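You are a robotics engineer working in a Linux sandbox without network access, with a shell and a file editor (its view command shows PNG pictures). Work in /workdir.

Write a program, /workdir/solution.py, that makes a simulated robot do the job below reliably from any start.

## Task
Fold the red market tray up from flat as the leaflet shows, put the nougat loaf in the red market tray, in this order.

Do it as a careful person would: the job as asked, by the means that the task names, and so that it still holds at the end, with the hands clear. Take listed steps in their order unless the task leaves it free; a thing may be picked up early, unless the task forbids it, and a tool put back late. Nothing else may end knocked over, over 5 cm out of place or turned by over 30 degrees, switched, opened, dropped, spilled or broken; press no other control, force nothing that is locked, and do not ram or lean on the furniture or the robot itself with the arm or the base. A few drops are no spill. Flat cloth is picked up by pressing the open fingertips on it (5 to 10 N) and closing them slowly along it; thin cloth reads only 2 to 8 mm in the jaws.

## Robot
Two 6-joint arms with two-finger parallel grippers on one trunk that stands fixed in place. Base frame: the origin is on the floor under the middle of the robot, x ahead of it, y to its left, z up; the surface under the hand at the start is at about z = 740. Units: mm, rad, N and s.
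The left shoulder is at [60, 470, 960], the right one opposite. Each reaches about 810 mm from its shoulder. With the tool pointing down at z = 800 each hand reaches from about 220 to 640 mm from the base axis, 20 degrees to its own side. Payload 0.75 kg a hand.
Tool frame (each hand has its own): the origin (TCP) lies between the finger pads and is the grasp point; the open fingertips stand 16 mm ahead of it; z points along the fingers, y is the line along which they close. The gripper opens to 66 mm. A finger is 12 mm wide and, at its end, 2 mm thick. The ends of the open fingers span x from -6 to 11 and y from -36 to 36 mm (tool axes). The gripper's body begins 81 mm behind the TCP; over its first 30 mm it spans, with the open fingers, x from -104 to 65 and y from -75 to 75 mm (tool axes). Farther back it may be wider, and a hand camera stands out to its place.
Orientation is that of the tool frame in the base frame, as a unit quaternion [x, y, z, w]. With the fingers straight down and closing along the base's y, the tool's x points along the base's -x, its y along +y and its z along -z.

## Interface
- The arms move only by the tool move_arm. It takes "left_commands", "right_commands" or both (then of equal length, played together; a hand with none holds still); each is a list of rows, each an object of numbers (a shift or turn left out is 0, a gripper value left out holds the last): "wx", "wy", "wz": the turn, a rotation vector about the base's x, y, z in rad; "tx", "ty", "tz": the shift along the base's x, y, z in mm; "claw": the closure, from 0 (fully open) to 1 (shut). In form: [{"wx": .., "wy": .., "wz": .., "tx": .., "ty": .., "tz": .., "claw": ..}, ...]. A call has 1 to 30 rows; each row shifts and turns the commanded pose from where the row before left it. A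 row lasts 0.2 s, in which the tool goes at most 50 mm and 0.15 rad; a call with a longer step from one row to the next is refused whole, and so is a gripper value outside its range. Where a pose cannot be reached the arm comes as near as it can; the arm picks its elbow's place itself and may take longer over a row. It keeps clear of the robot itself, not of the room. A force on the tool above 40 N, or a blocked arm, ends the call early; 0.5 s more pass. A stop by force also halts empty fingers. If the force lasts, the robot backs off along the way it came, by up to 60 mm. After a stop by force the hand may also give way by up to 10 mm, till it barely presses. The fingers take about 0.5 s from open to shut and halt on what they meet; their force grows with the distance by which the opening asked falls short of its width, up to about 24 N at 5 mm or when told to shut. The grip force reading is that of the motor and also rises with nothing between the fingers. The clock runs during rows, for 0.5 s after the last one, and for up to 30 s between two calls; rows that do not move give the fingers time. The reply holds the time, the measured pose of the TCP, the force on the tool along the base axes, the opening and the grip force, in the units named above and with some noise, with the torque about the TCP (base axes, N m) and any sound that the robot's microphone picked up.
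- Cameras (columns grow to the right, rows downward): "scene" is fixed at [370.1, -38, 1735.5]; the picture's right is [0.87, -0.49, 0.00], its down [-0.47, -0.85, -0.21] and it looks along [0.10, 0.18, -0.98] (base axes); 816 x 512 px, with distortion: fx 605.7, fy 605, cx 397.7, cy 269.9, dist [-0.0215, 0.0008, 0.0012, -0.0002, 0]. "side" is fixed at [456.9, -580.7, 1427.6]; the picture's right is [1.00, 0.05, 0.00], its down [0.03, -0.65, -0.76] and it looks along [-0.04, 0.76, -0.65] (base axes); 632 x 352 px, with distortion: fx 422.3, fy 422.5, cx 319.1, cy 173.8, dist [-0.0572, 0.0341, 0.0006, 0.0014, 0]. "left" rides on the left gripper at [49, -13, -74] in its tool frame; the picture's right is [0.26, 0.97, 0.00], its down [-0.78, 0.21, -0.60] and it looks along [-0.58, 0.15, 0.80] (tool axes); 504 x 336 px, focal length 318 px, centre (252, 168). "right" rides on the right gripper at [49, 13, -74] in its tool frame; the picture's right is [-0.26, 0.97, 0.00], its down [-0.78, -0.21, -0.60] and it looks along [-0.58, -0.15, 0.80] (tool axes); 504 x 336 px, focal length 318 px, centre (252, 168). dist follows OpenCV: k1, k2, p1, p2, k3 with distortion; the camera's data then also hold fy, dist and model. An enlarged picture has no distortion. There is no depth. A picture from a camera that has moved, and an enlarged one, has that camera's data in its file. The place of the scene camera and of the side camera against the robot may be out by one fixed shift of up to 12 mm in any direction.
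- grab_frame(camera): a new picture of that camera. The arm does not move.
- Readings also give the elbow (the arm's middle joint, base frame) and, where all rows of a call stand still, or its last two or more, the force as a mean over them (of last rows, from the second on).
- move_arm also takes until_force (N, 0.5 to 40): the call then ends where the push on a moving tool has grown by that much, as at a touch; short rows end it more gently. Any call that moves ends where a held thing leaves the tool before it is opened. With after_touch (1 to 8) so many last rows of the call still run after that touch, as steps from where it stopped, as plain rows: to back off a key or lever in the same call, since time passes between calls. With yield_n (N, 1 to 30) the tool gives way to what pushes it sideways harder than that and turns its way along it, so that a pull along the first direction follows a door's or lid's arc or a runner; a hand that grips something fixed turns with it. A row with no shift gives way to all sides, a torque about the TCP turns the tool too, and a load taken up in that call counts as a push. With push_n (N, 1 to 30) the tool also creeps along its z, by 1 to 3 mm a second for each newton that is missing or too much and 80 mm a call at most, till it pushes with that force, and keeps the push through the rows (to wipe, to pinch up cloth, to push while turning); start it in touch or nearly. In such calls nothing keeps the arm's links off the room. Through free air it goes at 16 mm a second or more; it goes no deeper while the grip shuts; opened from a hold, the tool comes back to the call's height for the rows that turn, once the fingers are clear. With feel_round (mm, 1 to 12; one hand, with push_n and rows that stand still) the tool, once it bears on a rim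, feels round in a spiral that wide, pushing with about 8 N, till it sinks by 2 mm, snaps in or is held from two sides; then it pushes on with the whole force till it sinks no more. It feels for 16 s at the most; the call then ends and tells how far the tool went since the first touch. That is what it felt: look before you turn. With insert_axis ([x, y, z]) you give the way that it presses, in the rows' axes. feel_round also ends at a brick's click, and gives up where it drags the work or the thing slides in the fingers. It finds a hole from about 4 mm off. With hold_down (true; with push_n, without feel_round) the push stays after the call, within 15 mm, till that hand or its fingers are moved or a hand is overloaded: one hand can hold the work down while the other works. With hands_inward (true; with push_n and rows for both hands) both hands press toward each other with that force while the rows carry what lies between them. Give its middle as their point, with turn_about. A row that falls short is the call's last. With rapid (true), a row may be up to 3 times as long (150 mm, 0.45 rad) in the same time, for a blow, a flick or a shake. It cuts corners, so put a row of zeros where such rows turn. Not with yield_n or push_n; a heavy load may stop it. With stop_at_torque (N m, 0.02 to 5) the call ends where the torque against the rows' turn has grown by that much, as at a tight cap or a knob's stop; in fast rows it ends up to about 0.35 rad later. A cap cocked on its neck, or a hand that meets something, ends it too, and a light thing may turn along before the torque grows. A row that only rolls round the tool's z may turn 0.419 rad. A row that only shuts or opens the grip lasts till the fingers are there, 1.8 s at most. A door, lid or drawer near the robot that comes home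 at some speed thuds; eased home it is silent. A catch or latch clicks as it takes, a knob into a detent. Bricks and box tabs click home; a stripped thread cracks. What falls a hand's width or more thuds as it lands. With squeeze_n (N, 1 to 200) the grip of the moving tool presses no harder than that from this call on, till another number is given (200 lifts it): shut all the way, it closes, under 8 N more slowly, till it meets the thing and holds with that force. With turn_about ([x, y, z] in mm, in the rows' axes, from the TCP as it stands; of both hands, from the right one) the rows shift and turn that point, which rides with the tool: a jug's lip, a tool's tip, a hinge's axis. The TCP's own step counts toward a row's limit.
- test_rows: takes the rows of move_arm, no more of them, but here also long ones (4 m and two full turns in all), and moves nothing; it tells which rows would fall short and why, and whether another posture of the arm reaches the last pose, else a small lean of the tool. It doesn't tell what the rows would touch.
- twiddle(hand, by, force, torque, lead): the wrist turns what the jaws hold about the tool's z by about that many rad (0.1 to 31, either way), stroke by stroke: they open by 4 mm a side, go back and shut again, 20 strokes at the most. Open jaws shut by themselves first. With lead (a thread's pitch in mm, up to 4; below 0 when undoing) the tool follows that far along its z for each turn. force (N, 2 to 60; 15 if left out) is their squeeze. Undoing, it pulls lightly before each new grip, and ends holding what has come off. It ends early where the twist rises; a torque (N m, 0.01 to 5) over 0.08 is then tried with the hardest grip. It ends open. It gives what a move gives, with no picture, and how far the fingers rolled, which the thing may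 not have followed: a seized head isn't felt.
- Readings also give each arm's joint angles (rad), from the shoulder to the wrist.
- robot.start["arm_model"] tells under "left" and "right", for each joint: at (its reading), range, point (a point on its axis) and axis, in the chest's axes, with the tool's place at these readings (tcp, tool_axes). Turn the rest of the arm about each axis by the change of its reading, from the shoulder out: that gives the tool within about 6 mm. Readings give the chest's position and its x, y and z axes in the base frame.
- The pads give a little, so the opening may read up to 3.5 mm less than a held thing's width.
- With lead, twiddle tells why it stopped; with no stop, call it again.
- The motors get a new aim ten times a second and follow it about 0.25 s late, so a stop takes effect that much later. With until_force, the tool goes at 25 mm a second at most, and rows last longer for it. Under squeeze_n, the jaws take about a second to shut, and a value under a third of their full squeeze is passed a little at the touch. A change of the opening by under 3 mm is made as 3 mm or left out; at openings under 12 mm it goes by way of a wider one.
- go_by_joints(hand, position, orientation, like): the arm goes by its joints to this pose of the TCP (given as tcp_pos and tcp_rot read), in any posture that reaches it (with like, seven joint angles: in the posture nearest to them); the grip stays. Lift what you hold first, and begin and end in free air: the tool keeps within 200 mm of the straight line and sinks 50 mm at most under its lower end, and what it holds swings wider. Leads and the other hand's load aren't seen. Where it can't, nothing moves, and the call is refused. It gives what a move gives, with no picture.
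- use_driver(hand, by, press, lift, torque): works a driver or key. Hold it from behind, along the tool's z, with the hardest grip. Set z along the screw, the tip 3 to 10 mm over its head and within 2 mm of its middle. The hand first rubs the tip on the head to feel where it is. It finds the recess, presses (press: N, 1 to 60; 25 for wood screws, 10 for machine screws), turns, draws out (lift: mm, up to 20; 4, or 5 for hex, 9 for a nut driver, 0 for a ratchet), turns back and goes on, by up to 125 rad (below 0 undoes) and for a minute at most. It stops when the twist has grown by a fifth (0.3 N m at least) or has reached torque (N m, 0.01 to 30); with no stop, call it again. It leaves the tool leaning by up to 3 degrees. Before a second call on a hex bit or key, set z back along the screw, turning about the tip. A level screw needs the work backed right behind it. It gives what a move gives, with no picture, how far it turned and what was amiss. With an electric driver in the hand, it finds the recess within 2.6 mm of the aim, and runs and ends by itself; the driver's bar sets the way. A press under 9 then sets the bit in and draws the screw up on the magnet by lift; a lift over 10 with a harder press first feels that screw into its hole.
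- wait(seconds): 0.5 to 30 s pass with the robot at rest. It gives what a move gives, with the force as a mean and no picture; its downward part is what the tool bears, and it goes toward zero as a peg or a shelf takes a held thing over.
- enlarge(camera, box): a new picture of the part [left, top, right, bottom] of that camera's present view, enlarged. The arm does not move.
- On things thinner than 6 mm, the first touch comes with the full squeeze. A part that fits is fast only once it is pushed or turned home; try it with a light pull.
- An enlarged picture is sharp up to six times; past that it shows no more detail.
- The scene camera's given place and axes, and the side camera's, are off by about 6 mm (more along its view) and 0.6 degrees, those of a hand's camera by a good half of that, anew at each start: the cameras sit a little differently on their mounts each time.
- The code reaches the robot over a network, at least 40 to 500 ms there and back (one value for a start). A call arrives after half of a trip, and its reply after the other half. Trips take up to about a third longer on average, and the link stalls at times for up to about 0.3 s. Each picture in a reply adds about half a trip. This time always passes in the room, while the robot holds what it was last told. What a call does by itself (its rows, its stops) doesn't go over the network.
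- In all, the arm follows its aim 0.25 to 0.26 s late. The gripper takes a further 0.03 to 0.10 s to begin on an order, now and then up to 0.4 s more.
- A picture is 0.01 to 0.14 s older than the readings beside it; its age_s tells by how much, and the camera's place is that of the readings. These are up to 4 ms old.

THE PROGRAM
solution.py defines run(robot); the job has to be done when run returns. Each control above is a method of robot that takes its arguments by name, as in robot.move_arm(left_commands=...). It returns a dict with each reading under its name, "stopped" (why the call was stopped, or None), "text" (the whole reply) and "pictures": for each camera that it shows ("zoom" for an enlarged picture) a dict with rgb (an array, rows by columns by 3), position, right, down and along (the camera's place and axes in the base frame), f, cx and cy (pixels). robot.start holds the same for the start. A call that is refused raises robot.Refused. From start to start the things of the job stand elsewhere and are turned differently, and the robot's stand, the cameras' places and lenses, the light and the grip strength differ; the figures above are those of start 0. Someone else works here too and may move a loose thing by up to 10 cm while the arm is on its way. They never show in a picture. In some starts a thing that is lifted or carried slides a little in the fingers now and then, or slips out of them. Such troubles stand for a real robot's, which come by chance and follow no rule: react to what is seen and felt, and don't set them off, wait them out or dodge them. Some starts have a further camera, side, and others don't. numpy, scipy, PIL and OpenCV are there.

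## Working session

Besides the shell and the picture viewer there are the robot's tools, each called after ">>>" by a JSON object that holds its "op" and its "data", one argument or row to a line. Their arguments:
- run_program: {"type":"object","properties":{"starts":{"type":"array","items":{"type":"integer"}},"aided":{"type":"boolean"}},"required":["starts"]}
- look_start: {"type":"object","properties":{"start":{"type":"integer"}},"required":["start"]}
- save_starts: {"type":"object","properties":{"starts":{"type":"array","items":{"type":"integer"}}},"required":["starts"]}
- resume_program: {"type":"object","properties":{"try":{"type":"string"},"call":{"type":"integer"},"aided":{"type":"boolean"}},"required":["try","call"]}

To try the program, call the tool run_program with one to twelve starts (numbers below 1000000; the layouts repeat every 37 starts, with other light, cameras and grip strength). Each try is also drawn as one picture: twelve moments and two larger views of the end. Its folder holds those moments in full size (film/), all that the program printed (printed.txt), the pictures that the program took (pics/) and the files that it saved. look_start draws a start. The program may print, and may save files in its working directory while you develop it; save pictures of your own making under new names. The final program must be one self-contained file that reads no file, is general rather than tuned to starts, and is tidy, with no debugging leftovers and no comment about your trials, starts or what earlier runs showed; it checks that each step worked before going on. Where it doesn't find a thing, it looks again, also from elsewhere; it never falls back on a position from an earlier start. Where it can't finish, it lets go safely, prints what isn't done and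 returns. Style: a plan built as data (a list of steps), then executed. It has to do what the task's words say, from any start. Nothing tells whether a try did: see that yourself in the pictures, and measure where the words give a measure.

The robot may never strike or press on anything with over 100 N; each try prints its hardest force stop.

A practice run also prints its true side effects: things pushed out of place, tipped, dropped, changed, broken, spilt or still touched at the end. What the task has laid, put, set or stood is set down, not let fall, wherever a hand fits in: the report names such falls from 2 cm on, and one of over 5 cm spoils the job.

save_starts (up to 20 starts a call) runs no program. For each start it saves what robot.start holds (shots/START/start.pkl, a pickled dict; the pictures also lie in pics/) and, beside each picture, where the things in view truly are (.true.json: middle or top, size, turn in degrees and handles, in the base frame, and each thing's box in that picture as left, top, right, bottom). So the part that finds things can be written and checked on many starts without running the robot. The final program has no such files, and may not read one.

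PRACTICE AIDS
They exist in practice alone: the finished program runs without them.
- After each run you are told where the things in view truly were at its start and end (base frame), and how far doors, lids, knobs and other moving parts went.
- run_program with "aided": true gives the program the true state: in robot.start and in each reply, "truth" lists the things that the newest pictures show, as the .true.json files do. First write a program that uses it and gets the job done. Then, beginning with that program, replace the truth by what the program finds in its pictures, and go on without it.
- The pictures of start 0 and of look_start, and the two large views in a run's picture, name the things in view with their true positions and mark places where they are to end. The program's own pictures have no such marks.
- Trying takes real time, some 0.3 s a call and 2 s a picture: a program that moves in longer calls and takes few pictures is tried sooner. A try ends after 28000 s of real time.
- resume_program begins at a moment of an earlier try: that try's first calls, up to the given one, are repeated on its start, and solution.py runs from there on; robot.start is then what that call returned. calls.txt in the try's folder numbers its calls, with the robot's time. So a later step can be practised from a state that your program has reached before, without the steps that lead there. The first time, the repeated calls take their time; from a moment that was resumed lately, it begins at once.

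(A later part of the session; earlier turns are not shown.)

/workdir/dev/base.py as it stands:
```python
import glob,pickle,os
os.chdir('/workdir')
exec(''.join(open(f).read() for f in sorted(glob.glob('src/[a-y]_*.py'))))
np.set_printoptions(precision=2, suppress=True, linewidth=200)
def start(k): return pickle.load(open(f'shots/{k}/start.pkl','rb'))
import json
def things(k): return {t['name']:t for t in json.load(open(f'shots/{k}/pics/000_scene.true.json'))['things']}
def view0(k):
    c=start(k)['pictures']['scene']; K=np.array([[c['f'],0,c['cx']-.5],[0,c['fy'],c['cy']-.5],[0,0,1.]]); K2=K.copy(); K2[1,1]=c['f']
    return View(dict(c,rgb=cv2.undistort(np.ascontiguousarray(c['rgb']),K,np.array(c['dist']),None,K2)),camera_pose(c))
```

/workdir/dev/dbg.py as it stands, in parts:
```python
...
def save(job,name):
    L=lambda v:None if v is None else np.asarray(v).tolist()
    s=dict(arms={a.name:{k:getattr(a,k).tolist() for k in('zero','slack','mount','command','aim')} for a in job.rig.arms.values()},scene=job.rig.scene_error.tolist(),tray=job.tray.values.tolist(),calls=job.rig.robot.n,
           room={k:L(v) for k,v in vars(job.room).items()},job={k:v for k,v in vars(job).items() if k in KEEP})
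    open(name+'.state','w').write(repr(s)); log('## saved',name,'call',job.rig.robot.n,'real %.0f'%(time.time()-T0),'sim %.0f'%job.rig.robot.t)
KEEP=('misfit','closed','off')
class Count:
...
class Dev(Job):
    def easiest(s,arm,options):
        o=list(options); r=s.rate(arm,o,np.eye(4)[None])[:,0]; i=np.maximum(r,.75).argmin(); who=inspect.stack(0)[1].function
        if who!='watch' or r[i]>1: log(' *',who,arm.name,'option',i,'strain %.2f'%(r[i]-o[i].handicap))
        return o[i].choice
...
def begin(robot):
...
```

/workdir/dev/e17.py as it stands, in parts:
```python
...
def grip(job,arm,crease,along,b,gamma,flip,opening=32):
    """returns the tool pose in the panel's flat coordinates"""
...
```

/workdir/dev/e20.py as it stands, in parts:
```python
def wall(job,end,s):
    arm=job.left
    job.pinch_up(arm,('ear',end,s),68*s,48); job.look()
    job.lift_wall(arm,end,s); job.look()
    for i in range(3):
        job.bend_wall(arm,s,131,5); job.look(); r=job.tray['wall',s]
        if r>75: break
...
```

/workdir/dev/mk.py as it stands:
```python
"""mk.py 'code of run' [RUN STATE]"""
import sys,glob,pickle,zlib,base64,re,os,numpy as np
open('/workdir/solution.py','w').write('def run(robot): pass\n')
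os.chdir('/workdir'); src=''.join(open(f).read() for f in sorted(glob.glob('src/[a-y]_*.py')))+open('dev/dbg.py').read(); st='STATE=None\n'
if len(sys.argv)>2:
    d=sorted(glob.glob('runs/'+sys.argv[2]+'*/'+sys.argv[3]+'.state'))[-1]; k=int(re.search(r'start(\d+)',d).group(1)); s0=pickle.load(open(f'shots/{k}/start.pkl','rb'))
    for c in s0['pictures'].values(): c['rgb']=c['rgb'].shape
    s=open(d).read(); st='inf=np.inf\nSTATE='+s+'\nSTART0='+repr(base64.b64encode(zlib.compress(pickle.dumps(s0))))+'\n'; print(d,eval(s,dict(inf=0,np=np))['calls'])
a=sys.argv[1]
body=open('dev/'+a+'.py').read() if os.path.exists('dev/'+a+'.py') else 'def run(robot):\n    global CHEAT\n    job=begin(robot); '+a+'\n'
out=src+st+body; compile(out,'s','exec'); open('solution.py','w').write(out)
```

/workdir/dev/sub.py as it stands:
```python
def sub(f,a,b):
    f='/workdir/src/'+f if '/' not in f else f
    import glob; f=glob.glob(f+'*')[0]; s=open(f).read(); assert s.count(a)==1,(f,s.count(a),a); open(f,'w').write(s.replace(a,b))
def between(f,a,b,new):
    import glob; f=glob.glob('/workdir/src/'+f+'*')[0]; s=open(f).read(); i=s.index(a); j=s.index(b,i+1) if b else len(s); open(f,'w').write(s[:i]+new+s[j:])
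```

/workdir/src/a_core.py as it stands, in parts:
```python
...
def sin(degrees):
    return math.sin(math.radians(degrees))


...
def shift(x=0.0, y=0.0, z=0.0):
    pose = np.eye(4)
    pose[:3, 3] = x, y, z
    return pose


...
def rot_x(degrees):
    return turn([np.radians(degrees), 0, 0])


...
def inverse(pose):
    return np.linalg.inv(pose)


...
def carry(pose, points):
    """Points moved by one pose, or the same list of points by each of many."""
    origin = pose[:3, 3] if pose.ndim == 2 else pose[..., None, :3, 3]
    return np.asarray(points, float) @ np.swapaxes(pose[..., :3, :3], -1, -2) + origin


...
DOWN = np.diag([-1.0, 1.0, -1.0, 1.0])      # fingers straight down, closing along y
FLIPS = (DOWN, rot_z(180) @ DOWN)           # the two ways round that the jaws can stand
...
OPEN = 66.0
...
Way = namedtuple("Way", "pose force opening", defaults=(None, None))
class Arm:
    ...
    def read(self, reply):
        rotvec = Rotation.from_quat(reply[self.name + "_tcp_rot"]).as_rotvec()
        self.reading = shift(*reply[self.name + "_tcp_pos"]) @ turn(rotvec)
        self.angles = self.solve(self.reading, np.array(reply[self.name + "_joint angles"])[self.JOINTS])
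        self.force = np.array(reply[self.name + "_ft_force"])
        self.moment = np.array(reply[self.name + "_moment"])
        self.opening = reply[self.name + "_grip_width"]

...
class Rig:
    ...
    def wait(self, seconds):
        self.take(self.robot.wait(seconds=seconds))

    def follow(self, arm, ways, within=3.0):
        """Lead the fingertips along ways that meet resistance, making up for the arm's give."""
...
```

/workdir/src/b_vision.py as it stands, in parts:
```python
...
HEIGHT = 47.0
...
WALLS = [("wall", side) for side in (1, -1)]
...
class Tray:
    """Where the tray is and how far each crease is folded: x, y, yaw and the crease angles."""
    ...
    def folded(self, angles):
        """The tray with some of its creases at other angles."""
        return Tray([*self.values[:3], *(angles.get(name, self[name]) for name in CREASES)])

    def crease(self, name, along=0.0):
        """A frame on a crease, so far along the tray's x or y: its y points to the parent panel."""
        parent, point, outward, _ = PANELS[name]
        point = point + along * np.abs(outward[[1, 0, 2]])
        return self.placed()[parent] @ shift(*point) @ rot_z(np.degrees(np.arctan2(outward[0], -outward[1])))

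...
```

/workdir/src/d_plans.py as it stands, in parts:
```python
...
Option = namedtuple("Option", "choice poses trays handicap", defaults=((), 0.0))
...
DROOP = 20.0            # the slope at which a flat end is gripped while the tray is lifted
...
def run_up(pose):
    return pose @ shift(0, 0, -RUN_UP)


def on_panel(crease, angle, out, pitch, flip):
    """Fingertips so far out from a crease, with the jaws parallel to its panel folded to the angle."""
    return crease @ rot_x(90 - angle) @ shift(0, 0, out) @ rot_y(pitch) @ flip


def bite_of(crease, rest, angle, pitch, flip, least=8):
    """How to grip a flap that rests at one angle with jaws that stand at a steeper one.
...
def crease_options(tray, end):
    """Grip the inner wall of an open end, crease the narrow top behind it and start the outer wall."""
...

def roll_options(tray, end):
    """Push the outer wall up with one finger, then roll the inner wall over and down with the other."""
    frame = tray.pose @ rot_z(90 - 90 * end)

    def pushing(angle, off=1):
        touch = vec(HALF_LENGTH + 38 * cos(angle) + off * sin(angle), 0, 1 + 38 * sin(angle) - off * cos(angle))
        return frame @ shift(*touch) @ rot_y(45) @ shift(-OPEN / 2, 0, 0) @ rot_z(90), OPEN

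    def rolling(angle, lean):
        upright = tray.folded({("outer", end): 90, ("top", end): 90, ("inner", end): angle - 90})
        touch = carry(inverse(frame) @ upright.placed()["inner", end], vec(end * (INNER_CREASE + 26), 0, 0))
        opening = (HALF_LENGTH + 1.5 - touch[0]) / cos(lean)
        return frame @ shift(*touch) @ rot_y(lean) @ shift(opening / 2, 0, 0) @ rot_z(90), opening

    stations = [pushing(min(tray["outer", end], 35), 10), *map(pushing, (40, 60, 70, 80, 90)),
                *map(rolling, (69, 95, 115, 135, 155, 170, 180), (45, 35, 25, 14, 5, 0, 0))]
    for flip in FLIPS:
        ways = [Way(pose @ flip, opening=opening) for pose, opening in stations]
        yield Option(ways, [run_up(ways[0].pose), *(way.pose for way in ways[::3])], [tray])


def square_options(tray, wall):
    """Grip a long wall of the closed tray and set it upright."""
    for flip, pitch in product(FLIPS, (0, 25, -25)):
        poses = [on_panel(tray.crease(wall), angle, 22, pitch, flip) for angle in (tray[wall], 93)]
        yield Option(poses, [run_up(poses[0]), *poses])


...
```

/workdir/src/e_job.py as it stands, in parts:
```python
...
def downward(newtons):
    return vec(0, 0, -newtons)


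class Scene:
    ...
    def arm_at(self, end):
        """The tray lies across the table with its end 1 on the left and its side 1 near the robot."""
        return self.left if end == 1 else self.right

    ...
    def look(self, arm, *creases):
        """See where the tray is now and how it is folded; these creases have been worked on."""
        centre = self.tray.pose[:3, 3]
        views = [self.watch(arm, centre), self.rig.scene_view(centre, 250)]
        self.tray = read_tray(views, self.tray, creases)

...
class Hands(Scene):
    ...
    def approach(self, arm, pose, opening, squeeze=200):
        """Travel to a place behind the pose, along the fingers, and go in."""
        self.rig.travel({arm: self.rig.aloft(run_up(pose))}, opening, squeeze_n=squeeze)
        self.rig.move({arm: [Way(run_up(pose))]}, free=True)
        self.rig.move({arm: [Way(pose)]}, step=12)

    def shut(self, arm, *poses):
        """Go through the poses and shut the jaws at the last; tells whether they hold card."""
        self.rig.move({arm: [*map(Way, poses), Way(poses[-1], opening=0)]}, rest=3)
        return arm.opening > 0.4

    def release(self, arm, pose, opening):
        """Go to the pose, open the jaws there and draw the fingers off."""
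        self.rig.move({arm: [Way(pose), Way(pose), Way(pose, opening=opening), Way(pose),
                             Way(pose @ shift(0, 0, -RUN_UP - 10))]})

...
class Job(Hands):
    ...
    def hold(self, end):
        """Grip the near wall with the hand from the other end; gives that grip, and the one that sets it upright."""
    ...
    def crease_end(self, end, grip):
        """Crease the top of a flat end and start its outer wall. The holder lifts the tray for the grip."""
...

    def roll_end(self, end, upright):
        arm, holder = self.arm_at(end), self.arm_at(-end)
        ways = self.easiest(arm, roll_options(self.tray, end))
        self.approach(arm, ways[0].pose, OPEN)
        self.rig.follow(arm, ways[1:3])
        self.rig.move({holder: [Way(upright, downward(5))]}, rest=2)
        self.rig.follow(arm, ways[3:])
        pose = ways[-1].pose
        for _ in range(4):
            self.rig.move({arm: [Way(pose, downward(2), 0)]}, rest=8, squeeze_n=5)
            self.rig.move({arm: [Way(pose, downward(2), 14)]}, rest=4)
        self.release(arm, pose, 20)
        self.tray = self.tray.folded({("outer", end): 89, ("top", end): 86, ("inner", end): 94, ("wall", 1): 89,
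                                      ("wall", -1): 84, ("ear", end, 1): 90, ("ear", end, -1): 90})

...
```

```bash
cd /workdir && grep -E "^(shut|d[0-9]+|back|up|look)" runs/046_start1/log.txt | sed -E 's/ q \[.*\] want \[[^]]*\]//; s/w\+=[0-9]+ e-\+=[0-9]+ w-=[0-9]+ e\+-=[0-9]+ e--=[0-9]+//' | cut -c1-150; echo; tail -n 30 runs/042_start1/log.txt | sed -E 's/ q \[.*\] want \[[^]]*\]//' | cut -c1-190
```

```text
look @379,119/-94 
shut l e [8. 2. 6.] [-0.4 -1.4 -0. ] F [ 0 -8 18] w 1.7 @380,120/-94  i-=43
d60 l e [-1.8  1.  -7.5] [-1.1  0.3  0.4] F [-4  2  1] w 0.8 @380,120/-94  t-=11 i-=50
d75 l e [-3.5  1.1 -7.4] [-1.2 -0.9  1.8] F [-14   0  -1] w 1.1 @380,121/-94  t-=25 i-=52
d90 l e [ 2.9  2.5 -1.8] [-1.  -2.8  2. ] F [-22  -2   3] w 2.0 @380,121/-94  o-=6 t-=126 i-=-39
d105 l e [-4.8  4.3 -6. ] [-2.  -7.7  1.5] F [-1  2  6] w 1.0 @381,120/-95  t-=124 i-=-26 STOP stopped in row 4 (left hand): the arm was blocked; the 
d120 l e [-8.8  5.8 -4.8] [ -2.  -16.8   2.1] F [0 1 7] w 1.1 @381,120/-95  t-=136 i-=-31 STOP stopped in row 5 (left hand): the arm was blocked; the 
d132 l e [-10.4   5.9  -3.1] [ -3.2 -21.1   3.4] F [0 2 8] w 1.3 @380,120/-95  t-=149 i-=-36 STOP stopped in row 5 (left hand): the arm was blocked; t
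d132 l e [-8.7  5.8 -5.4] [ -4.3 -18.2   4.4] F [-3 -2 10] w 1.4 @380,120/-95  t-=165 i-=-47 STOP stopped in row 3 (left hand): the arm was blocked; t
back l e [2.7 4.1 2.9] [ 0.8 -1.   0.6] F [ 0  3 -4] w 0.8 @383,117/-94  o-=3 t-=102 i-=-21 tilt6
up l e [2.8 5.5 3.8] [ 2.5 -1.3  1.4] F [-6 -5  0] w 0.8 @386,114/-96  o-=59 t-=94 i-=-21 tilt7
look @384,116/-95  o-=29 t-=90 i-=-21

look @361,127/-91 w+=74 e-+=5 w-=62
hold 1.47 1 [-0.2 -0.8 -0.6] | @361,127/-91 w+=74 e-+=5 w-=62
look @367,128/-92 w+=75 e-+=5 w-=62 e+-=11
flap 0.35 25.28 33.36 | @367,128/-92 w+=75 e-+=5 w-=62 e+-=11
lifted r e [ 1.1  0.2 -3.7] [-0.4 -0.5 -0.2] F [-9  9 -4] w 0.8 @367,127/-92 w+=65 e-+=5 w-=62 e+-=11 tilt9
entry l e [-0.4  0.7  0.7] [-0.1 -0.   0.2] F [ 0 -3  2] w 33.7 @366,126/-92 w+=65 e-+=5 w-=62 e+-=11 tilt9
shut l e [1.7 2.  4.8] [-0.1 -1.2  0.4] F [-2 -5 15] w 5.5 @369,126/-92 w+=76 e-+=5 w-=62 e+-=11 i-=29
up l e [-6.4 -1.1 -4.6] [-0.9  0.3  1. ] F [ -1   0 -11] w 0.8 @368,126/-91 w+=75 e-+=6 w-=62 e+-=11 o+=2 t+=2 o-=4 t-=34 i-=28 tilt3
up l e [-21.8   3.1  -7.3] [-1.   1.3  1.6] F [-11  -5  -5] w 1.0 @370,126/-91 w+=74 e-+=7 w-=62 e+-=11 o+=2 t+=4 o-=4 t-=71 i-=13 tilt7
up l e [-38.   13.5  -4.7] [-1.1  2.5  2.8] F [-21  -7  -4] w 0.8 @382,114/-89 w+=75 e-+=7 w-=62 e+-=11 o+=2 t+=5 o-=4 t-=65 i-=40 tilt9
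holder r e [11.9 21.2  9.8] [ 2.3 -0.1 -0.3] F [13 -5 19] w 2.0 @383,114/-89 w+=75 e-+=6 w-=62 e+-=11 o+=2 t+=5 o-=4 t-=75 i-=31 tilt9
look @379,117/-91 w+=76 e-+=6 w-=62 e+-=11 t-=40 i-=18
roll 0.62 | @379,117/-91 w+=76 e-+=6 w-=62 e+-=11 t-=40 i-=18
w46 l e [-2.5 -0.  -0.3] [ 0.   0.  -0.2] F [ 0 -1 -4] w 46.1 @379,118/-91 w+=76 e-+=6 w-=62 e+-=11 o-=3 t-=60 i-=24
w46 l e [ 2.2 -0.6 -2. ] [-0.1  0.1 -0.3] F [-2 -4  2] w 46.1 @379,118/-91 w+=76 e-+=4 w-=62 e+-=11 t-=41 i-=16
w46 l e [-0.7  1.8 -1.2] [0.2 0.1 0.1] F [ 3  5 -4] w 46.1 @379,118/-91 w+=76 e-+=4 w-=62 e+-=11 t-=40 i-=16
w46 l e [ 1.1 -1.9  0.7] [-0.1 -0.3  0.1] F [-2 -3  2] w 46.1 @379,118/-91 w+=76 e-+=4 w-=62 e+-=11 t-=40 i-=16
w46 l e [-0.3 -1.1  0.7] [ 0.1  0.  -0.1] F [-3 -4  2] w 46.1 @379,118/-91 w+=76 e-+=4 w-=62 e+-=11 t-=40 i-=16
w37 l e [-0.3  0.4  0.2] [-0.2  0.  -0.2] F [-1 -4  4] w 37.0 @379,118/-91 w+=76 e-+=4 w-=62 e+-=11 t-=40 i-=16
w34 l e [0.2 0.3 1.2] [0.2 0.3 0.1] F [-2 -4  2] w 34.0 @379,118/-91 w+=76 e-+=4 w-=62 e+-=11 t-=40 i-=16
w27 l e [1.2 0.4 0.5] [-0.  -0.2  0. ] F [-3 -4  2] w 27.0 @379,118/-91 w+=76 e-+=4 w-=62 e+-=11 t-=40 i-=16
w19 l e [-0.3  0.7  0.2] [-0.1  0.  -0.1] F [-3 -4  1] w 19.0 @379,118/-91 w+=76 e-+=4 w-=62 e+-=11 t-=40 i-=16
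w12 l e [-0.7  0.6  0.9] [ 0.1 -0.  -0. ] F [-4 -4  0] w 12.0 @379,118/-91 w+=76 e-+=4 w-=62 e+-=11 t-=40 i-=16
w8 l e [-1.7 -0.8 -0.9] [ 0.   0.3 -0.3] F [1 1 1] w 8.1 @379,119/-91 w+=76 e-+=4 w-=62 e+-=11 t-=40 i-=16
squeezed l e [-2.4 -0.8 -0.7] [ 0.   0.4 -0.5] F [ 0  1 -1] w 0.0 @379,119/-91 w+=76 e-+=4 w-=62 e+-=11 t-=40 i-=16
squeezed l e [-2.4 -0.8 -0.7] [ 0.   0.4 -0.6] F [ 1  0 -1] w 0.0 @379,119/-91 w+=76 e-+=4 w-=62 e+-=11 t-=40 i-=16
saved squeezed call 187 real 47
down1 l e [-11.1 -12.1 -17.9] [-2.3  2.  -0.5] F [2 2 4] w 0.0 @379,119/-91 w+=76 e-+=4 w-=62 e+-=11 t-=40 i-=16
down4 l e [-11.1 -11.9 -18.2] [-2.3  1.9 -0.5] F [-1 -2 19] w 0.0 @379,119/-92 w+=76 e-+=5 w-=62 e+-=11 t-=40 i-=16
look @379,119/-91 w+=76 e-+=5 w-=62 e+-=11 t-=40 i-=16
```

```bash
cd /workdir
python3 - <<'E'
exec(open('dev/sub.py').read())
between('d_','def crease_options','def roll_options','''def crease_options(tray, end):
    """Scoop an end up, clamp its inner wall and the narrow top together and fold them against the outer wall."""
    outer, top, inner = ((name, end) for name in ("outer", "top", "inner"))
    flat = tray.folded({outer: 0, top: 0, inner: 0})
    for flip in FLIPS:
        def under(angle, out, opening, flip=flip):
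            return Way(on_panel(flat.crease(outer) @ shift(0, 0, 0), angle, out, 0, shift(0, opening / 2 - 1.5, 0) @ flip),
                       opening=opening)

        def holding(raised, folded, flip=flip):
            return on_panel(flat.folded({outer: raised}).crease(top), folded, -1, 0, flip)

        bite = bite_of(flat.crease(inner), DROOP, 50, 0, flip)
        scoop = [under(47, 78, bite.opening), under(47, 70, 16), under(47, HEIGHT - 1, 16)]
        yield Option((bite, scoop, holding), [run_up(bite.entry), bite.entry, holding(47, 0), holding(30, 45),
                                              holding(6, 114), holding(50, 68)], [tray])


''')
between('e_','    def crease_end(','    def roll_end(','''    def crease_end(self, end, grip):
        """Crease the top of a flat end and start its outer wall. The holder lifts the tray to let a finger under."""
        arm, holder, move = self.arm_at(end), self.arm_at(-end), self.rig.move
        bite, scoop, holding = self.easiest(arm, crease_options(self.tray, end))
        move({holder: [Way(grip), Way(shift(0, 0, 30) @ grip)]}, step=10)
        self.approach(arm, bite.entry, bite.opening)
        move({holder: [Way(shift(0, 0, 15) @ grip), Way(grip), Way(grip, downward(5))]}, rest=2)
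        for way in scoop:
            self.rig.follow(arm, [way], 2)
        if not self.shut(arm, holding(47, 0)):
            return self.release(arm, holding(47, 0), 30)
        for angles in ((42, 15), (35, 35), (20, 75), (10, 100), (6, 114)):
            move({arm: [Way(holding(*angles))]}, step=8, rest=1)
        self.rig.wait(4)
        move({arm: [Way(holding(*angles)) for angles in ((8, 85), (20, 72), (35, 68), (50, 68))]}, rest=12)
        self.release(arm, holding(25, 68), 30)
        self.tray = self.tray.folded({("outer", end): 24, ("top", end): 66, ("inner", end): 0})

''')
E
cat > dev/e31.py <<'E'
def run(robot):
    global CHEAT
    job=begin(robot); CHEAT=True; job.off=[.4,-2.5,-.2]; end=1
    arm,(grip,upright)=job.arm_at(end),job.hold(end); flap=[(n,end) for n in("outer","top","inner")]
    job.extra=[grip.tolist(),upright.tolist()]; save(job,'held')
    job.crease_end(end,grip); job.look(arm,*flap); save(job,'creased')
    if job.tray['top',end]<40: return
    job.roll_end(end,upright); job.look(arm,*flap,*WALLS); save(job,'rolled')
E
sed -i "s/KEEP=('misfit','closed','off')/KEEP=('misfit','closed','off','extra')/" dev/dbg.py; python3 dev/mk.py e31 055 s5
```

```text
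runs/055_start0/s5.state 245
```

>>> {"op": "resume_program", "data": {
  "try": "055_start0",
  "call": 245,
  "aided": true
}}

```text
start 0: the program ran to its end; ended at 910 s after 65 calls; force stops 0; side effects: market tray back is still touched; picture: runs/057_start0/film.png
truly, at the start (base frame, mm): red market tray middle [428.0, 219.0, 741.0], turned 83.0 degrees; nougat loaf middle [447.0, -132.0, 757.0], turned -13.0 degrees; red market tray inside top [424.0, 219.0, 742.0], turned 83.0 degrees; red market tray left inner wall middle [408.0, 54.0, 741.0], turned to -0.0 degrees (shut 90.0, open 0.0); red market tray left wall top middle [411.0, 80.0, 741.0], turned to -0.0 degrees (shut 90.0, open 0.0); red market tray right back ear middle [368.0, 338.0, 741.0], turned to 0.0 degrees (shut 90.0, open 0.0); red market tray back wall middle [353.0, 228.0, 741.0], turned to -0.0 degrees (shut 90.0, open 0.0); red market tray left outer wall middle [414.0, 105.0, 741.0], turned to 0.0 degrees (shut 90.0, open 0.0); red market tray left back ear middle [341.0, 118.0, 741.0], turned to 0.0 degrees (shut 90.0, open 0.0); red market tray right outer wall middle [442.0, 332.0, 741.0], turned to 0.0 degrees (shut 90.0, open 0.0); red market tray right wall top middle [445.0, 358.0, 741.0], turned to -0.0 degrees (shut 90.0, open 0.0); red market tray right inner wall middle [448.0, 383.0, 741.0], turned to -0.0 degrees (shut 90.0, open 0.0); red market tray left front ear middle [488.0, 100.0, 741.0], turned to -0.0 degrees (shut 90.0, open 0.0); red market tray right front ear middle [515.0, 320.0, 741.0], turned to 0.0 degrees (shut 90.0, open 0.0); red market tray front wall middle [503.0, 210.0, 741.0], turned to -0.0 degrees (shut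 90.0, open 0.0)
truly, at the end (base frame, mm): red market tray middle [411.0, 92.0, 741.0], turned 90.0 degrees; nougat loaf middle [510.0, -241.0, 757.0], turned -90.0 degrees; red market tray inside top [407.0, 92.0, 742.0], turned 90.0 degrees; red market tray left back ear middle [381.0, 2.0, 763.0], turned to 84.2 degrees (shut 90.0, open 0.0); red market tray back wall middle [359.0, 92.0, 765.0], turned to 90.6 degrees (shut 90.0, open 0.0); red market tray left outer wall middle [410.0, -22.0, 741.0], turned to 0.7 degrees (shut 90.0, open 0.0); red market tray left front ear middle [446.0, 2.0, 768.0], turned to 84.7 degrees (shut 90.0, open 0.0); red market tray left wall top middle [410.0, -48.0, 742.0], turned to 0.6 degrees (shut 90.0, open 0.0); red market tray front wall middle [468.0, 92.0, 764.0], turned to 76.1 degrees (shut 90.0, open 0.0); red market tray left inner wall middle [410.0, -73.0, 742.0], turned to -0.0 degrees (shut 90.0, open 0.0); red market tray right back ear middle [381.0, 182.0, 763.0], turned to 87.6 degrees (shut 90.0, open 0.0); red market tray right inner wall middle [411.0, 189.0, 789.0], turned to 58.0 degrees (shut 90.0, open 0.0); red market tray right outer wall middle [411.0, 198.0, 760.0], turned to 51.4 degrees (shut 90.0, open 0.0); red market tray right front ear middle [446.0, 183.0, 768.0], turned to 84.3 degrees (shut 90.0, open 0.0); red market tray right wall top middle [411.0, 212.0, 781.0], turned to 53.7 degrees (shut 90.0, open 0.0); leaflet middle [796.0, 235.0, 873.0], turned -71.0 degrees
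truly, parts that move: red market tray left inner wall turns from 90 (shut) to 0 (open) degrees: -0 at the start, -0 to -0 on the way, -0 at the end; red market tray left wall top turns from 90 (shut) to 0 (open) degrees: -0 at the start, -0 to 0.7 on the way, 0.6 at the end; red market tray right back ear turns from 90 (shut) to 0 (open) degrees: 0 at the start, 0 to 90.2 on the way, 87.6 at the end; red market tray back wall turns from 90 (shut) to 0 (open) degrees: -0 at the start, -0 to 91.6 on the way, 90.6 at the end; red market tray left outer wall turns from 90 (shut) to 0 (open) degrees: 0 at the start, 0 to 0.9 on the way, 0.7 at the end; red market tray left back ear turns from 90 (shut) to 0 (open) degrees: 0 at the start, 0 to 84.4 on the way, 84.2 at the end; red market tray right outer wall turns from 90 (shut) to 0 (open) degrees: 0 at the start, 0 to 90.6 on the way, 51.4 at the end; red market tray right wall top turns from 90 (shut) to 0 (open) degrees: -0 at the start, -0 to 108 on the way, 53.7 at the end
```

```bash
cd /workdir && dev/C 057 . 175 | tail -n +7 | head -80
```

```text
   off [-0.7 -0.   0.1] 
## saved held call 254 real 17 sim 792
 * crease_end left option 1 strain 0.55
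   255 crease_end<<module>  r e[0,-1,-3] r[0,0,0] F[2,-1,-4] w1.0 | @406,92/90 w+=69 tilt15
   256 travel<approach  l e[0,0,0] r[0,0,0] F[1,0,2] w33.6 |  tilt16
   257 approach<crease_end  l e[0,1,1] r[0,0,0] F[-1,-2,2] w33.6 | @405,94/90 w+=67 tilt16
   258 approach<crease_end  l e[1,0,0] r[0,0,0] F[2,5,4] w33.6 |  tilt17
   259 crease_end<<module>  r e[0,0,0] r[0,0,0] F[2,-1,12] w1.0 | @406,92/91 w+=84
   260 follow<crease_end  l e[2,-2,-1] r[0,0,1] F[2,0,-4] w33.8 | o+=39 t+=8 i+=7
   261 follow<crease_end  l e[1,-2,0] r[0,0,0] F[1,1,-4] w33.8 | o+=41 tilt1
   262 follow<crease_end  l e[1,-1,1] r[0,0,0] F[2,1,2] w15.8 | o+=44 t+=5 i+=4
   263 follow<crease_end  l e[3,-2,0] r[0,0,1] F[2,3,3] w16.1 | t+=2 i+=1
   264 follow<crease_end  l e[3,-3,0] r[0,0,1] F[2,3,2] w16.1 | 
   265 follow<crease_end  l e[3,-4,0] r[-1,0,1] F[2,1,0] w16.1 |  tilt1
   266 shut<crease_end  l e[1,-1,0] r[0,0,0] F[1,-2,2] w1.4 | o+=46 tilt1
   267 crease_end<<module>  l e[-1,-1,2] r[0,0,0] F[-1,0,-3] w1.4 | t+=12
   268 crease_end<<module>  l e[-1,-1,2] r[0,0,0] F[0,3,1] w1.7 | o+=38 t+=34
   269 crease_end<<module>  l e[0,-1,1] r[0,0,0] F[3,4,2] w1.7 | o+=20 t+=80 i+=-2
   270 crease_end<<module>  l e[0,-2,2] r[-1,0,0] F[3,5,4] w1.4 | o+=9 t+=102 i+=-0
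   271 crease_end<<module>  l e[-1,-2,6] r[-1,0,0] F[5,8,9] w1.2 | e+-=91 t+=108 i+=2
   273 crease_end<<module>  l e[1,-3,1] r[0,0,0] F[5,4,1] w1.2 | e+-=85 o+=46 t+=70
   274 release<crease_end  l e[0,0,-1] r[0,0,-1] F[0,0,-4] w30.2 | o+=22 t+=62
LOOK 277 @406,92/90 w+=84 e++=83 e-+=84 w-=77 e+-=84 e--=85 o+=22 t+=61 i+=2
   off [-0.7 -0.4  0.3] 
## saved creased call 277 real 62 sim 845
 * roll_end left option 1 strain 0.48
   281 follow<roll_end  l e[1,0,-2] r[0,0,0] F[0,1,-5] w66.0 | o+=38 tilt1
   282 follow<roll_end  l e[2,0,-3] r[0,0,0] F[2,0,-5] w66.0 | o+=56 tilt1
   283 roll_end<<module>  r e[-1,0,0] r[-1,1,1] F[-5,4,8] w1.0 | w+=91 e++=88 tilt1
   284 follow<roll_end  l e[4,-1,-2] r[0,0,0] F[2,-1,-4] w66.0 | o+=63 tilt1
   285 follow<roll_end  l e[3,-2,-3] r[0,0,1] F[1,-1,-4] w66.0 | o+=67 tilt1
   286 follow<roll_end  l e[3,-2,-2] r[0,0,1] F[2,0,-5] w66.0 | o+=79 tilt1
   287 follow<roll_end  l e[4,-3,-1] r[0,0,1] F[3,3,1] w66.0 | e+-=96 o+=90 t+=59
   288 follow<roll_end  l e[2,-2,0] r[0,0,0] F[0,-2,2] w42.2 | @410,88/88 t+=70
   289 follow<roll_end  l e[0,-2,2] r[0,0,0] F[1,1,1] w39.4 | e++=90 e+-=99 t+=64 i+=29
   290 follow<roll_end  l e[-1,-2,3] r[0,0,0] F[0,-2,5] w39.6 | i+=31
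   291 follow<roll_end  l e[-1,-1,1] r[0,0,0] F[3,5,4] w33.8 | e+-=94 t+=55 i+=69
   292 follow<roll_end  l e[-2,-1,1] r[-1,0,0] F[2,5,3] w25.9 | e+-=89 i+=85
   TEXT 293 stopped in row 2 (left hand): the held thing left the tool; the commanded pose is now the measured one
   293 follow<roll_end  l e[0,0,0] r[0,0,0] F[1,1,2] w17.8 | t+=50 i+=104
   294 follow<roll_end  l e[-4,-1,3] r[0,0,0] F[0,0,1] w17.8 | w-=78
   295 follow<roll_end  l e[-5,-2,6] r[-1,1,0] F[4,5,0] w9.6 | @412,88/89 t+=53 i+=117
   296 follow<roll_end  l e[-8,-3,9] r[-1,1,-1] F[1,4,3] w12.5 | i+=112
   297 follow<roll_end  l e[-9,-2,9] r[-1,1,-1] F[-3,-1,4] w11.8 | t+=55
   298 follow<roll_end  l e[-10,-1,9] r[-1,1,-1] F[-4,-1,4] w7.9 | w-=80 t+=60 i+=117
   299 roll_end<<module>  l e[-2,-1,2] r[0,0,0] F[3,3,0] w6.0 | t+=63
   300 roll_end<<module>  l e[-4,-1,2] r[0,0,0] F[1,3,0] w14.2 | t+=67 i+=101
   301 roll_end<<module>  l e[-2,-2,2] r[0,0,0] F[2,2,0] w6.2 | t+=71 i+=109
   302 roll_end<<module>  l e[-4,-1,2] r[0,1,0] F[1,1,0] w14.4 | w-=82 i+=95
   303 roll_end<<module>  l e[-3,-3,2] r[0,0,0] F[1,-1,0] w6.0 | t+=74 i+=106
   304 roll_end<<module>  l e[-4,-2,2] r[-1,1,0] F[-1,-1,0] w14.2 | i+=94
   305 roll_end<<module>  l e[-3,-3,2] r[-1,1,0] F[0,-1,0] w6.0 | t+=72 i+=108
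   306 roll_end<<module>  l e[-5,-2,2] r[0,1,0] F[1,2,0] w14.2 | i+=94
   307 release<roll_end  l e[-6,-1,5] r[0,1,0] F[-1,0,-4] w20.2 | e++=88 w-=79 e+-=84 o+=55 t+=54 i+=58
   308 travel<watch  l e[-4,-4,8] r[1,1,-1] F[-2,-6,1] w66.0 | w-=76 o+=51
LOOK 310 @411,103/90 w+=91 e++=90 e-+=84 w-=78 e+-=90 e--=85 o+=74 t+=73 i+=94 o-=3 t-=2
   off [-0.2 14.  -0.2] e+-+6 o++23 t++19 i++36
## saved rolled call 310 real 125 sim 909
```

```bash
cd /workdir && python3 - <<'E'
exec(open('dev/sub.py').read())
between('d_','def crease_options','def roll_options','''def behind(crease, angle, out, slope, opening, flip):
    """One fingertip on the back of a panel that is folded to the angle; the fingers stand at that slope."""
    return Way(crease @ rot_x(90 - angle) @ shift(0, -1, out) @ rot_x(angle - slope) @ shift(0, opening / 2, 0) @ flip,
               opening=opening)


def crease_options(tray, end):
    """Scoop an end up, clamp the inner wall and the narrow top as one, fold them up and then push them right over."""
    outer, top, inner = ((name, end) for name in ("outer", "top", "inner"))
    flat = tray.folded({outer: 0, top: 0, inner: 0})
    for flip in FLIPS:
        scoop = [behind(flat.crease(outer), angle, out, 48, opening, flip)
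                 for angle, out, opening in ((1.5, 85, 32), (47, 78, 32), (47, 70, 16), (47, HEIGHT - 1, 16))]
        fold = [on_panel(flat.folded({outer: raised}).crease(top), folded, -1, 0, flip)
                for raised, folded in ((47, 0), (42, 15), (35, 35), (20, 70), (10, 90), (7, 65))]
        push = [behind(flat.crease(top), angle, out, slope, 22, flip)
                for angle, out, slope in ((55, 12, 70), (58, 38, 65), (85, 35, 80), (110, 31, 95), (130, 27, 105),
                                          (145, 24, 110), (156, 22, 110), (125, 28, 100), (88, 36, 88))]
        yield Option((scoop, fold, push), [run_up(scoop[0].pose), scoop[0].pose, *fold[:5:2], push[6].pose], [tray])


''')
between('e_','    def crease_end(','    def roll_end(','''    def reach_under(self, end, grip, way):
        """Get a fingertip under an end that lies flat, while the holder lifts the tray."""
        holder = self.arm_at(-end)
        self.rig.move({holder: [Way(grip), Way(shift(0, 0, 30) @ grip)]}, step=10)
        self.approach(self.arm_at(end), way.pose, way.opening)
        self.rig.move({holder: [Way(shift(0, 0, 15) @ grip), Way(grip), Way(grip, downward(5))]}, rest=2)

    def crease_end(self, end, grip):
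        """Fold the crease between the outer wall and the top so far that it stays square."""
        arm = self.arm_at(end)
        scoop, fold, push = self.easiest(arm, crease_options(self.tray, end))
        self.reach_under(end, grip, scoop[0])
        self.rig.follow(arm, scoop[1:])
        if not self.shut(arm, fold[0]):
            return self.release(arm, fold[0], 30)
        self.rig.move({arm: [Way(pose) for pose in fold[1:]]}, step=8, rest=1)
        for way in push[:-2]:
            self.rig.move({arm: [way]}, step=8)
        self.rig.wait(4)
        self.rig.move({arm: push[-2:] + [Way(run_up(push[-1].pose))]}, step=15)
        self.tray = self.tray.folded({("outer", end): 5, ("top", end): 88, ("inner", end): 0})

''')
between('d_','def roll_options','def square_options','''def roll_options(tray, end):
    """Push the outer wall up with one finger, then roll the inner wall over and down with the other."""
    outer, inner = ("outer", end), ("inner", end)
    upright = tray.folded({outer: 90, ("top", end): 90})
    for flip in FLIPS:
        ways = [behind(tray.crease(outer), angle, 38, 45, OPEN, flip)
                for angle in (np.clip(tray[outer] - 14, 3, 25), 40, 60, 70, 80, 90)]
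        for angle, slope in zip((69, 95, 115, 135, 155, 170, 180), (45, 55, 65, 76, 85, 90, 90)):
            touch = upright.crease(inner) @ rot_x(180 - angle) @ shift(0, -1, 26)
            opening = (carry(inverse(tray.crease(outer)), touch[:3, 3])[1] + 1.5) / sin(slope)
            ways.append(Way(touch @ rot_x(angle + 90 - slope) @ shift(0, -opening / 2, 0) @ flip, opening=opening))
        yield Option(ways, [run_up(ways[0].pose), *(way.pose for way in ways[::3])], [tray])


''')
sub('e_','''    def roll_end(self, end, upright):''','''    def roll_end(self, end, grip, upright):''')
sub('e_','''        self.approach(arm, ways[0].pose, OPEN)
''','''        if self.tray["outer", end] < 18:
            self.reach_under(end, grip, ways[0])
        else:
            self.approach(arm, ways[0].pose, OPEN)
''')
E
cat > dev/q12.py <<'E'
exec(open('dev/base.py').read())
t=Tray([400,100,90]+[0]*12)
for e in(1,-1):
  I=inverse(t.pose)
  for w in next(roll_options(t,e)).choice[::2]: p=I@w.pose; print(e,p[:3,3],p[:3,2],round(w.opening,1),carry(p,[(0,w.opening/2,0),(0,-w.opening/2,0)])[:,[0,2]].ravel())
s,f,pu=next(crease_options(t,1)).choice
for w in s+pu: p=I@w.pose; print(p[:3,2],round(w.opening,1),carry(p,[(0,w.opening/2,0),(0,-w.opening/2,0)])[:,[0,2]].ravel())
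b=bite_of(t.crease(('inner',1)),20,50,0,DOWN); print(carry(I@b.entry,[(0,b.opening/2,0),(0,-b.opening/2,0)]))
E
python3 dev/q12.py
```

```text
1 [105.17   0.    25.32] [-0.71  0.   -0.71] 66.0 [ 81.83  48.66 128.5    1.99]
1 [87.03  0.   56.74] [-0.71  0.   -0.71] 66.0 [ 63.7   80.08 110.37  33.41]
1 [74.75  0.   61.58] [-0.71  0.   -0.71] 66.0 [51.41 84.92 98.08 38.25]
1 [77.04  0.   43.29] [-0.71 -0.   -0.71] 42.3 [62.09 58.25 92.   28.34]
1 [77.01  0.   30.93] [-0.42 -0.   -0.91] 33.1 [62.01 37.92 92.   23.94]
1 [83.05  0.   24.08] [-0.09 -0.   -1.  ] 18.0 [74.11 24.86 92.   23.29]
1 [88.5  0.  22. ] [-0.  0. -1.] 7.0 [85. 22. 92. 22.]
-1 [-105.17    0.     25.32] [ 0.71  0.   -0.71] 66.0 [ -81.83   48.66 -128.5     1.99]
-1 [-87.03   0.    56.74] [ 0.71  0.   -0.71] 66.0 [ -63.7    80.08 -110.37   33.41]
-1 [-74.75   0.    61.58] [ 0.71  0.   -0.71] 66.0 [-51.41  84.92 -98.08  38.25]
-1 [-77.04   0.    43.29] [ 0.71 -0.   -0.71] 42.3 [-62.09  58.25 -92.    28.34]
-1 [-77.01   0.    30.93] [ 0.42 -0.   -0.91] 33.1 [-62.01  37.92 -92.    23.94]
-1 [-83.05   0.    24.08] [ 0.09 -0.   -1.  ] 18.0 [-74.11  24.86 -92.    23.29]
-1 [-88.5   0.   22. ] [-0.  0. -1.] 7.0 [-85.  22. -92.  22.]
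[-0.67  0.   -0.74] 32 [151.72  23.64 175.5    2.23]
[-0.67  0.   -0.74] 32 [120.65  78.78 144.43  57.36]
[-0.67  0.   -0.74] 16 [127.08  62.22 138.97  51.51]
[-0.67  0.   -0.74] 16 [110.71  44.67 122.6   33.96]
[-0.34  0.   -0.94] 22 [124.53  17.78 145.2   10.26]
[-0.42  0.   -0.91] 22 [138.55  41.99 158.48  32.7 ]
[-0.17  0.   -0.98] 22 [119.88  39.6  141.55  35.78]
[ 0.09 -0.   -1.  ] 22 [105.92  28.56 127.84  30.47]
[ 0.26 -0.   -0.97] 22 [ 99.66  16.63 120.91  22.33]
[ 0.34 -0.   -0.94] 22 [ 97.74   8.06 118.41  15.58]
[ 0.34 -0.   -0.94] 22 [ 97.14   3.34 117.81  10.86]
[ 0.17 -0.   -0.98] 22 [100.59  20.69 122.26  24.51]
[-0.03  0.   -1.  ] 22 [117.77  37.71 139.76  36.94]
[[161.01   0.    23.44]
 [186.57  -0.     2.  ]]
```

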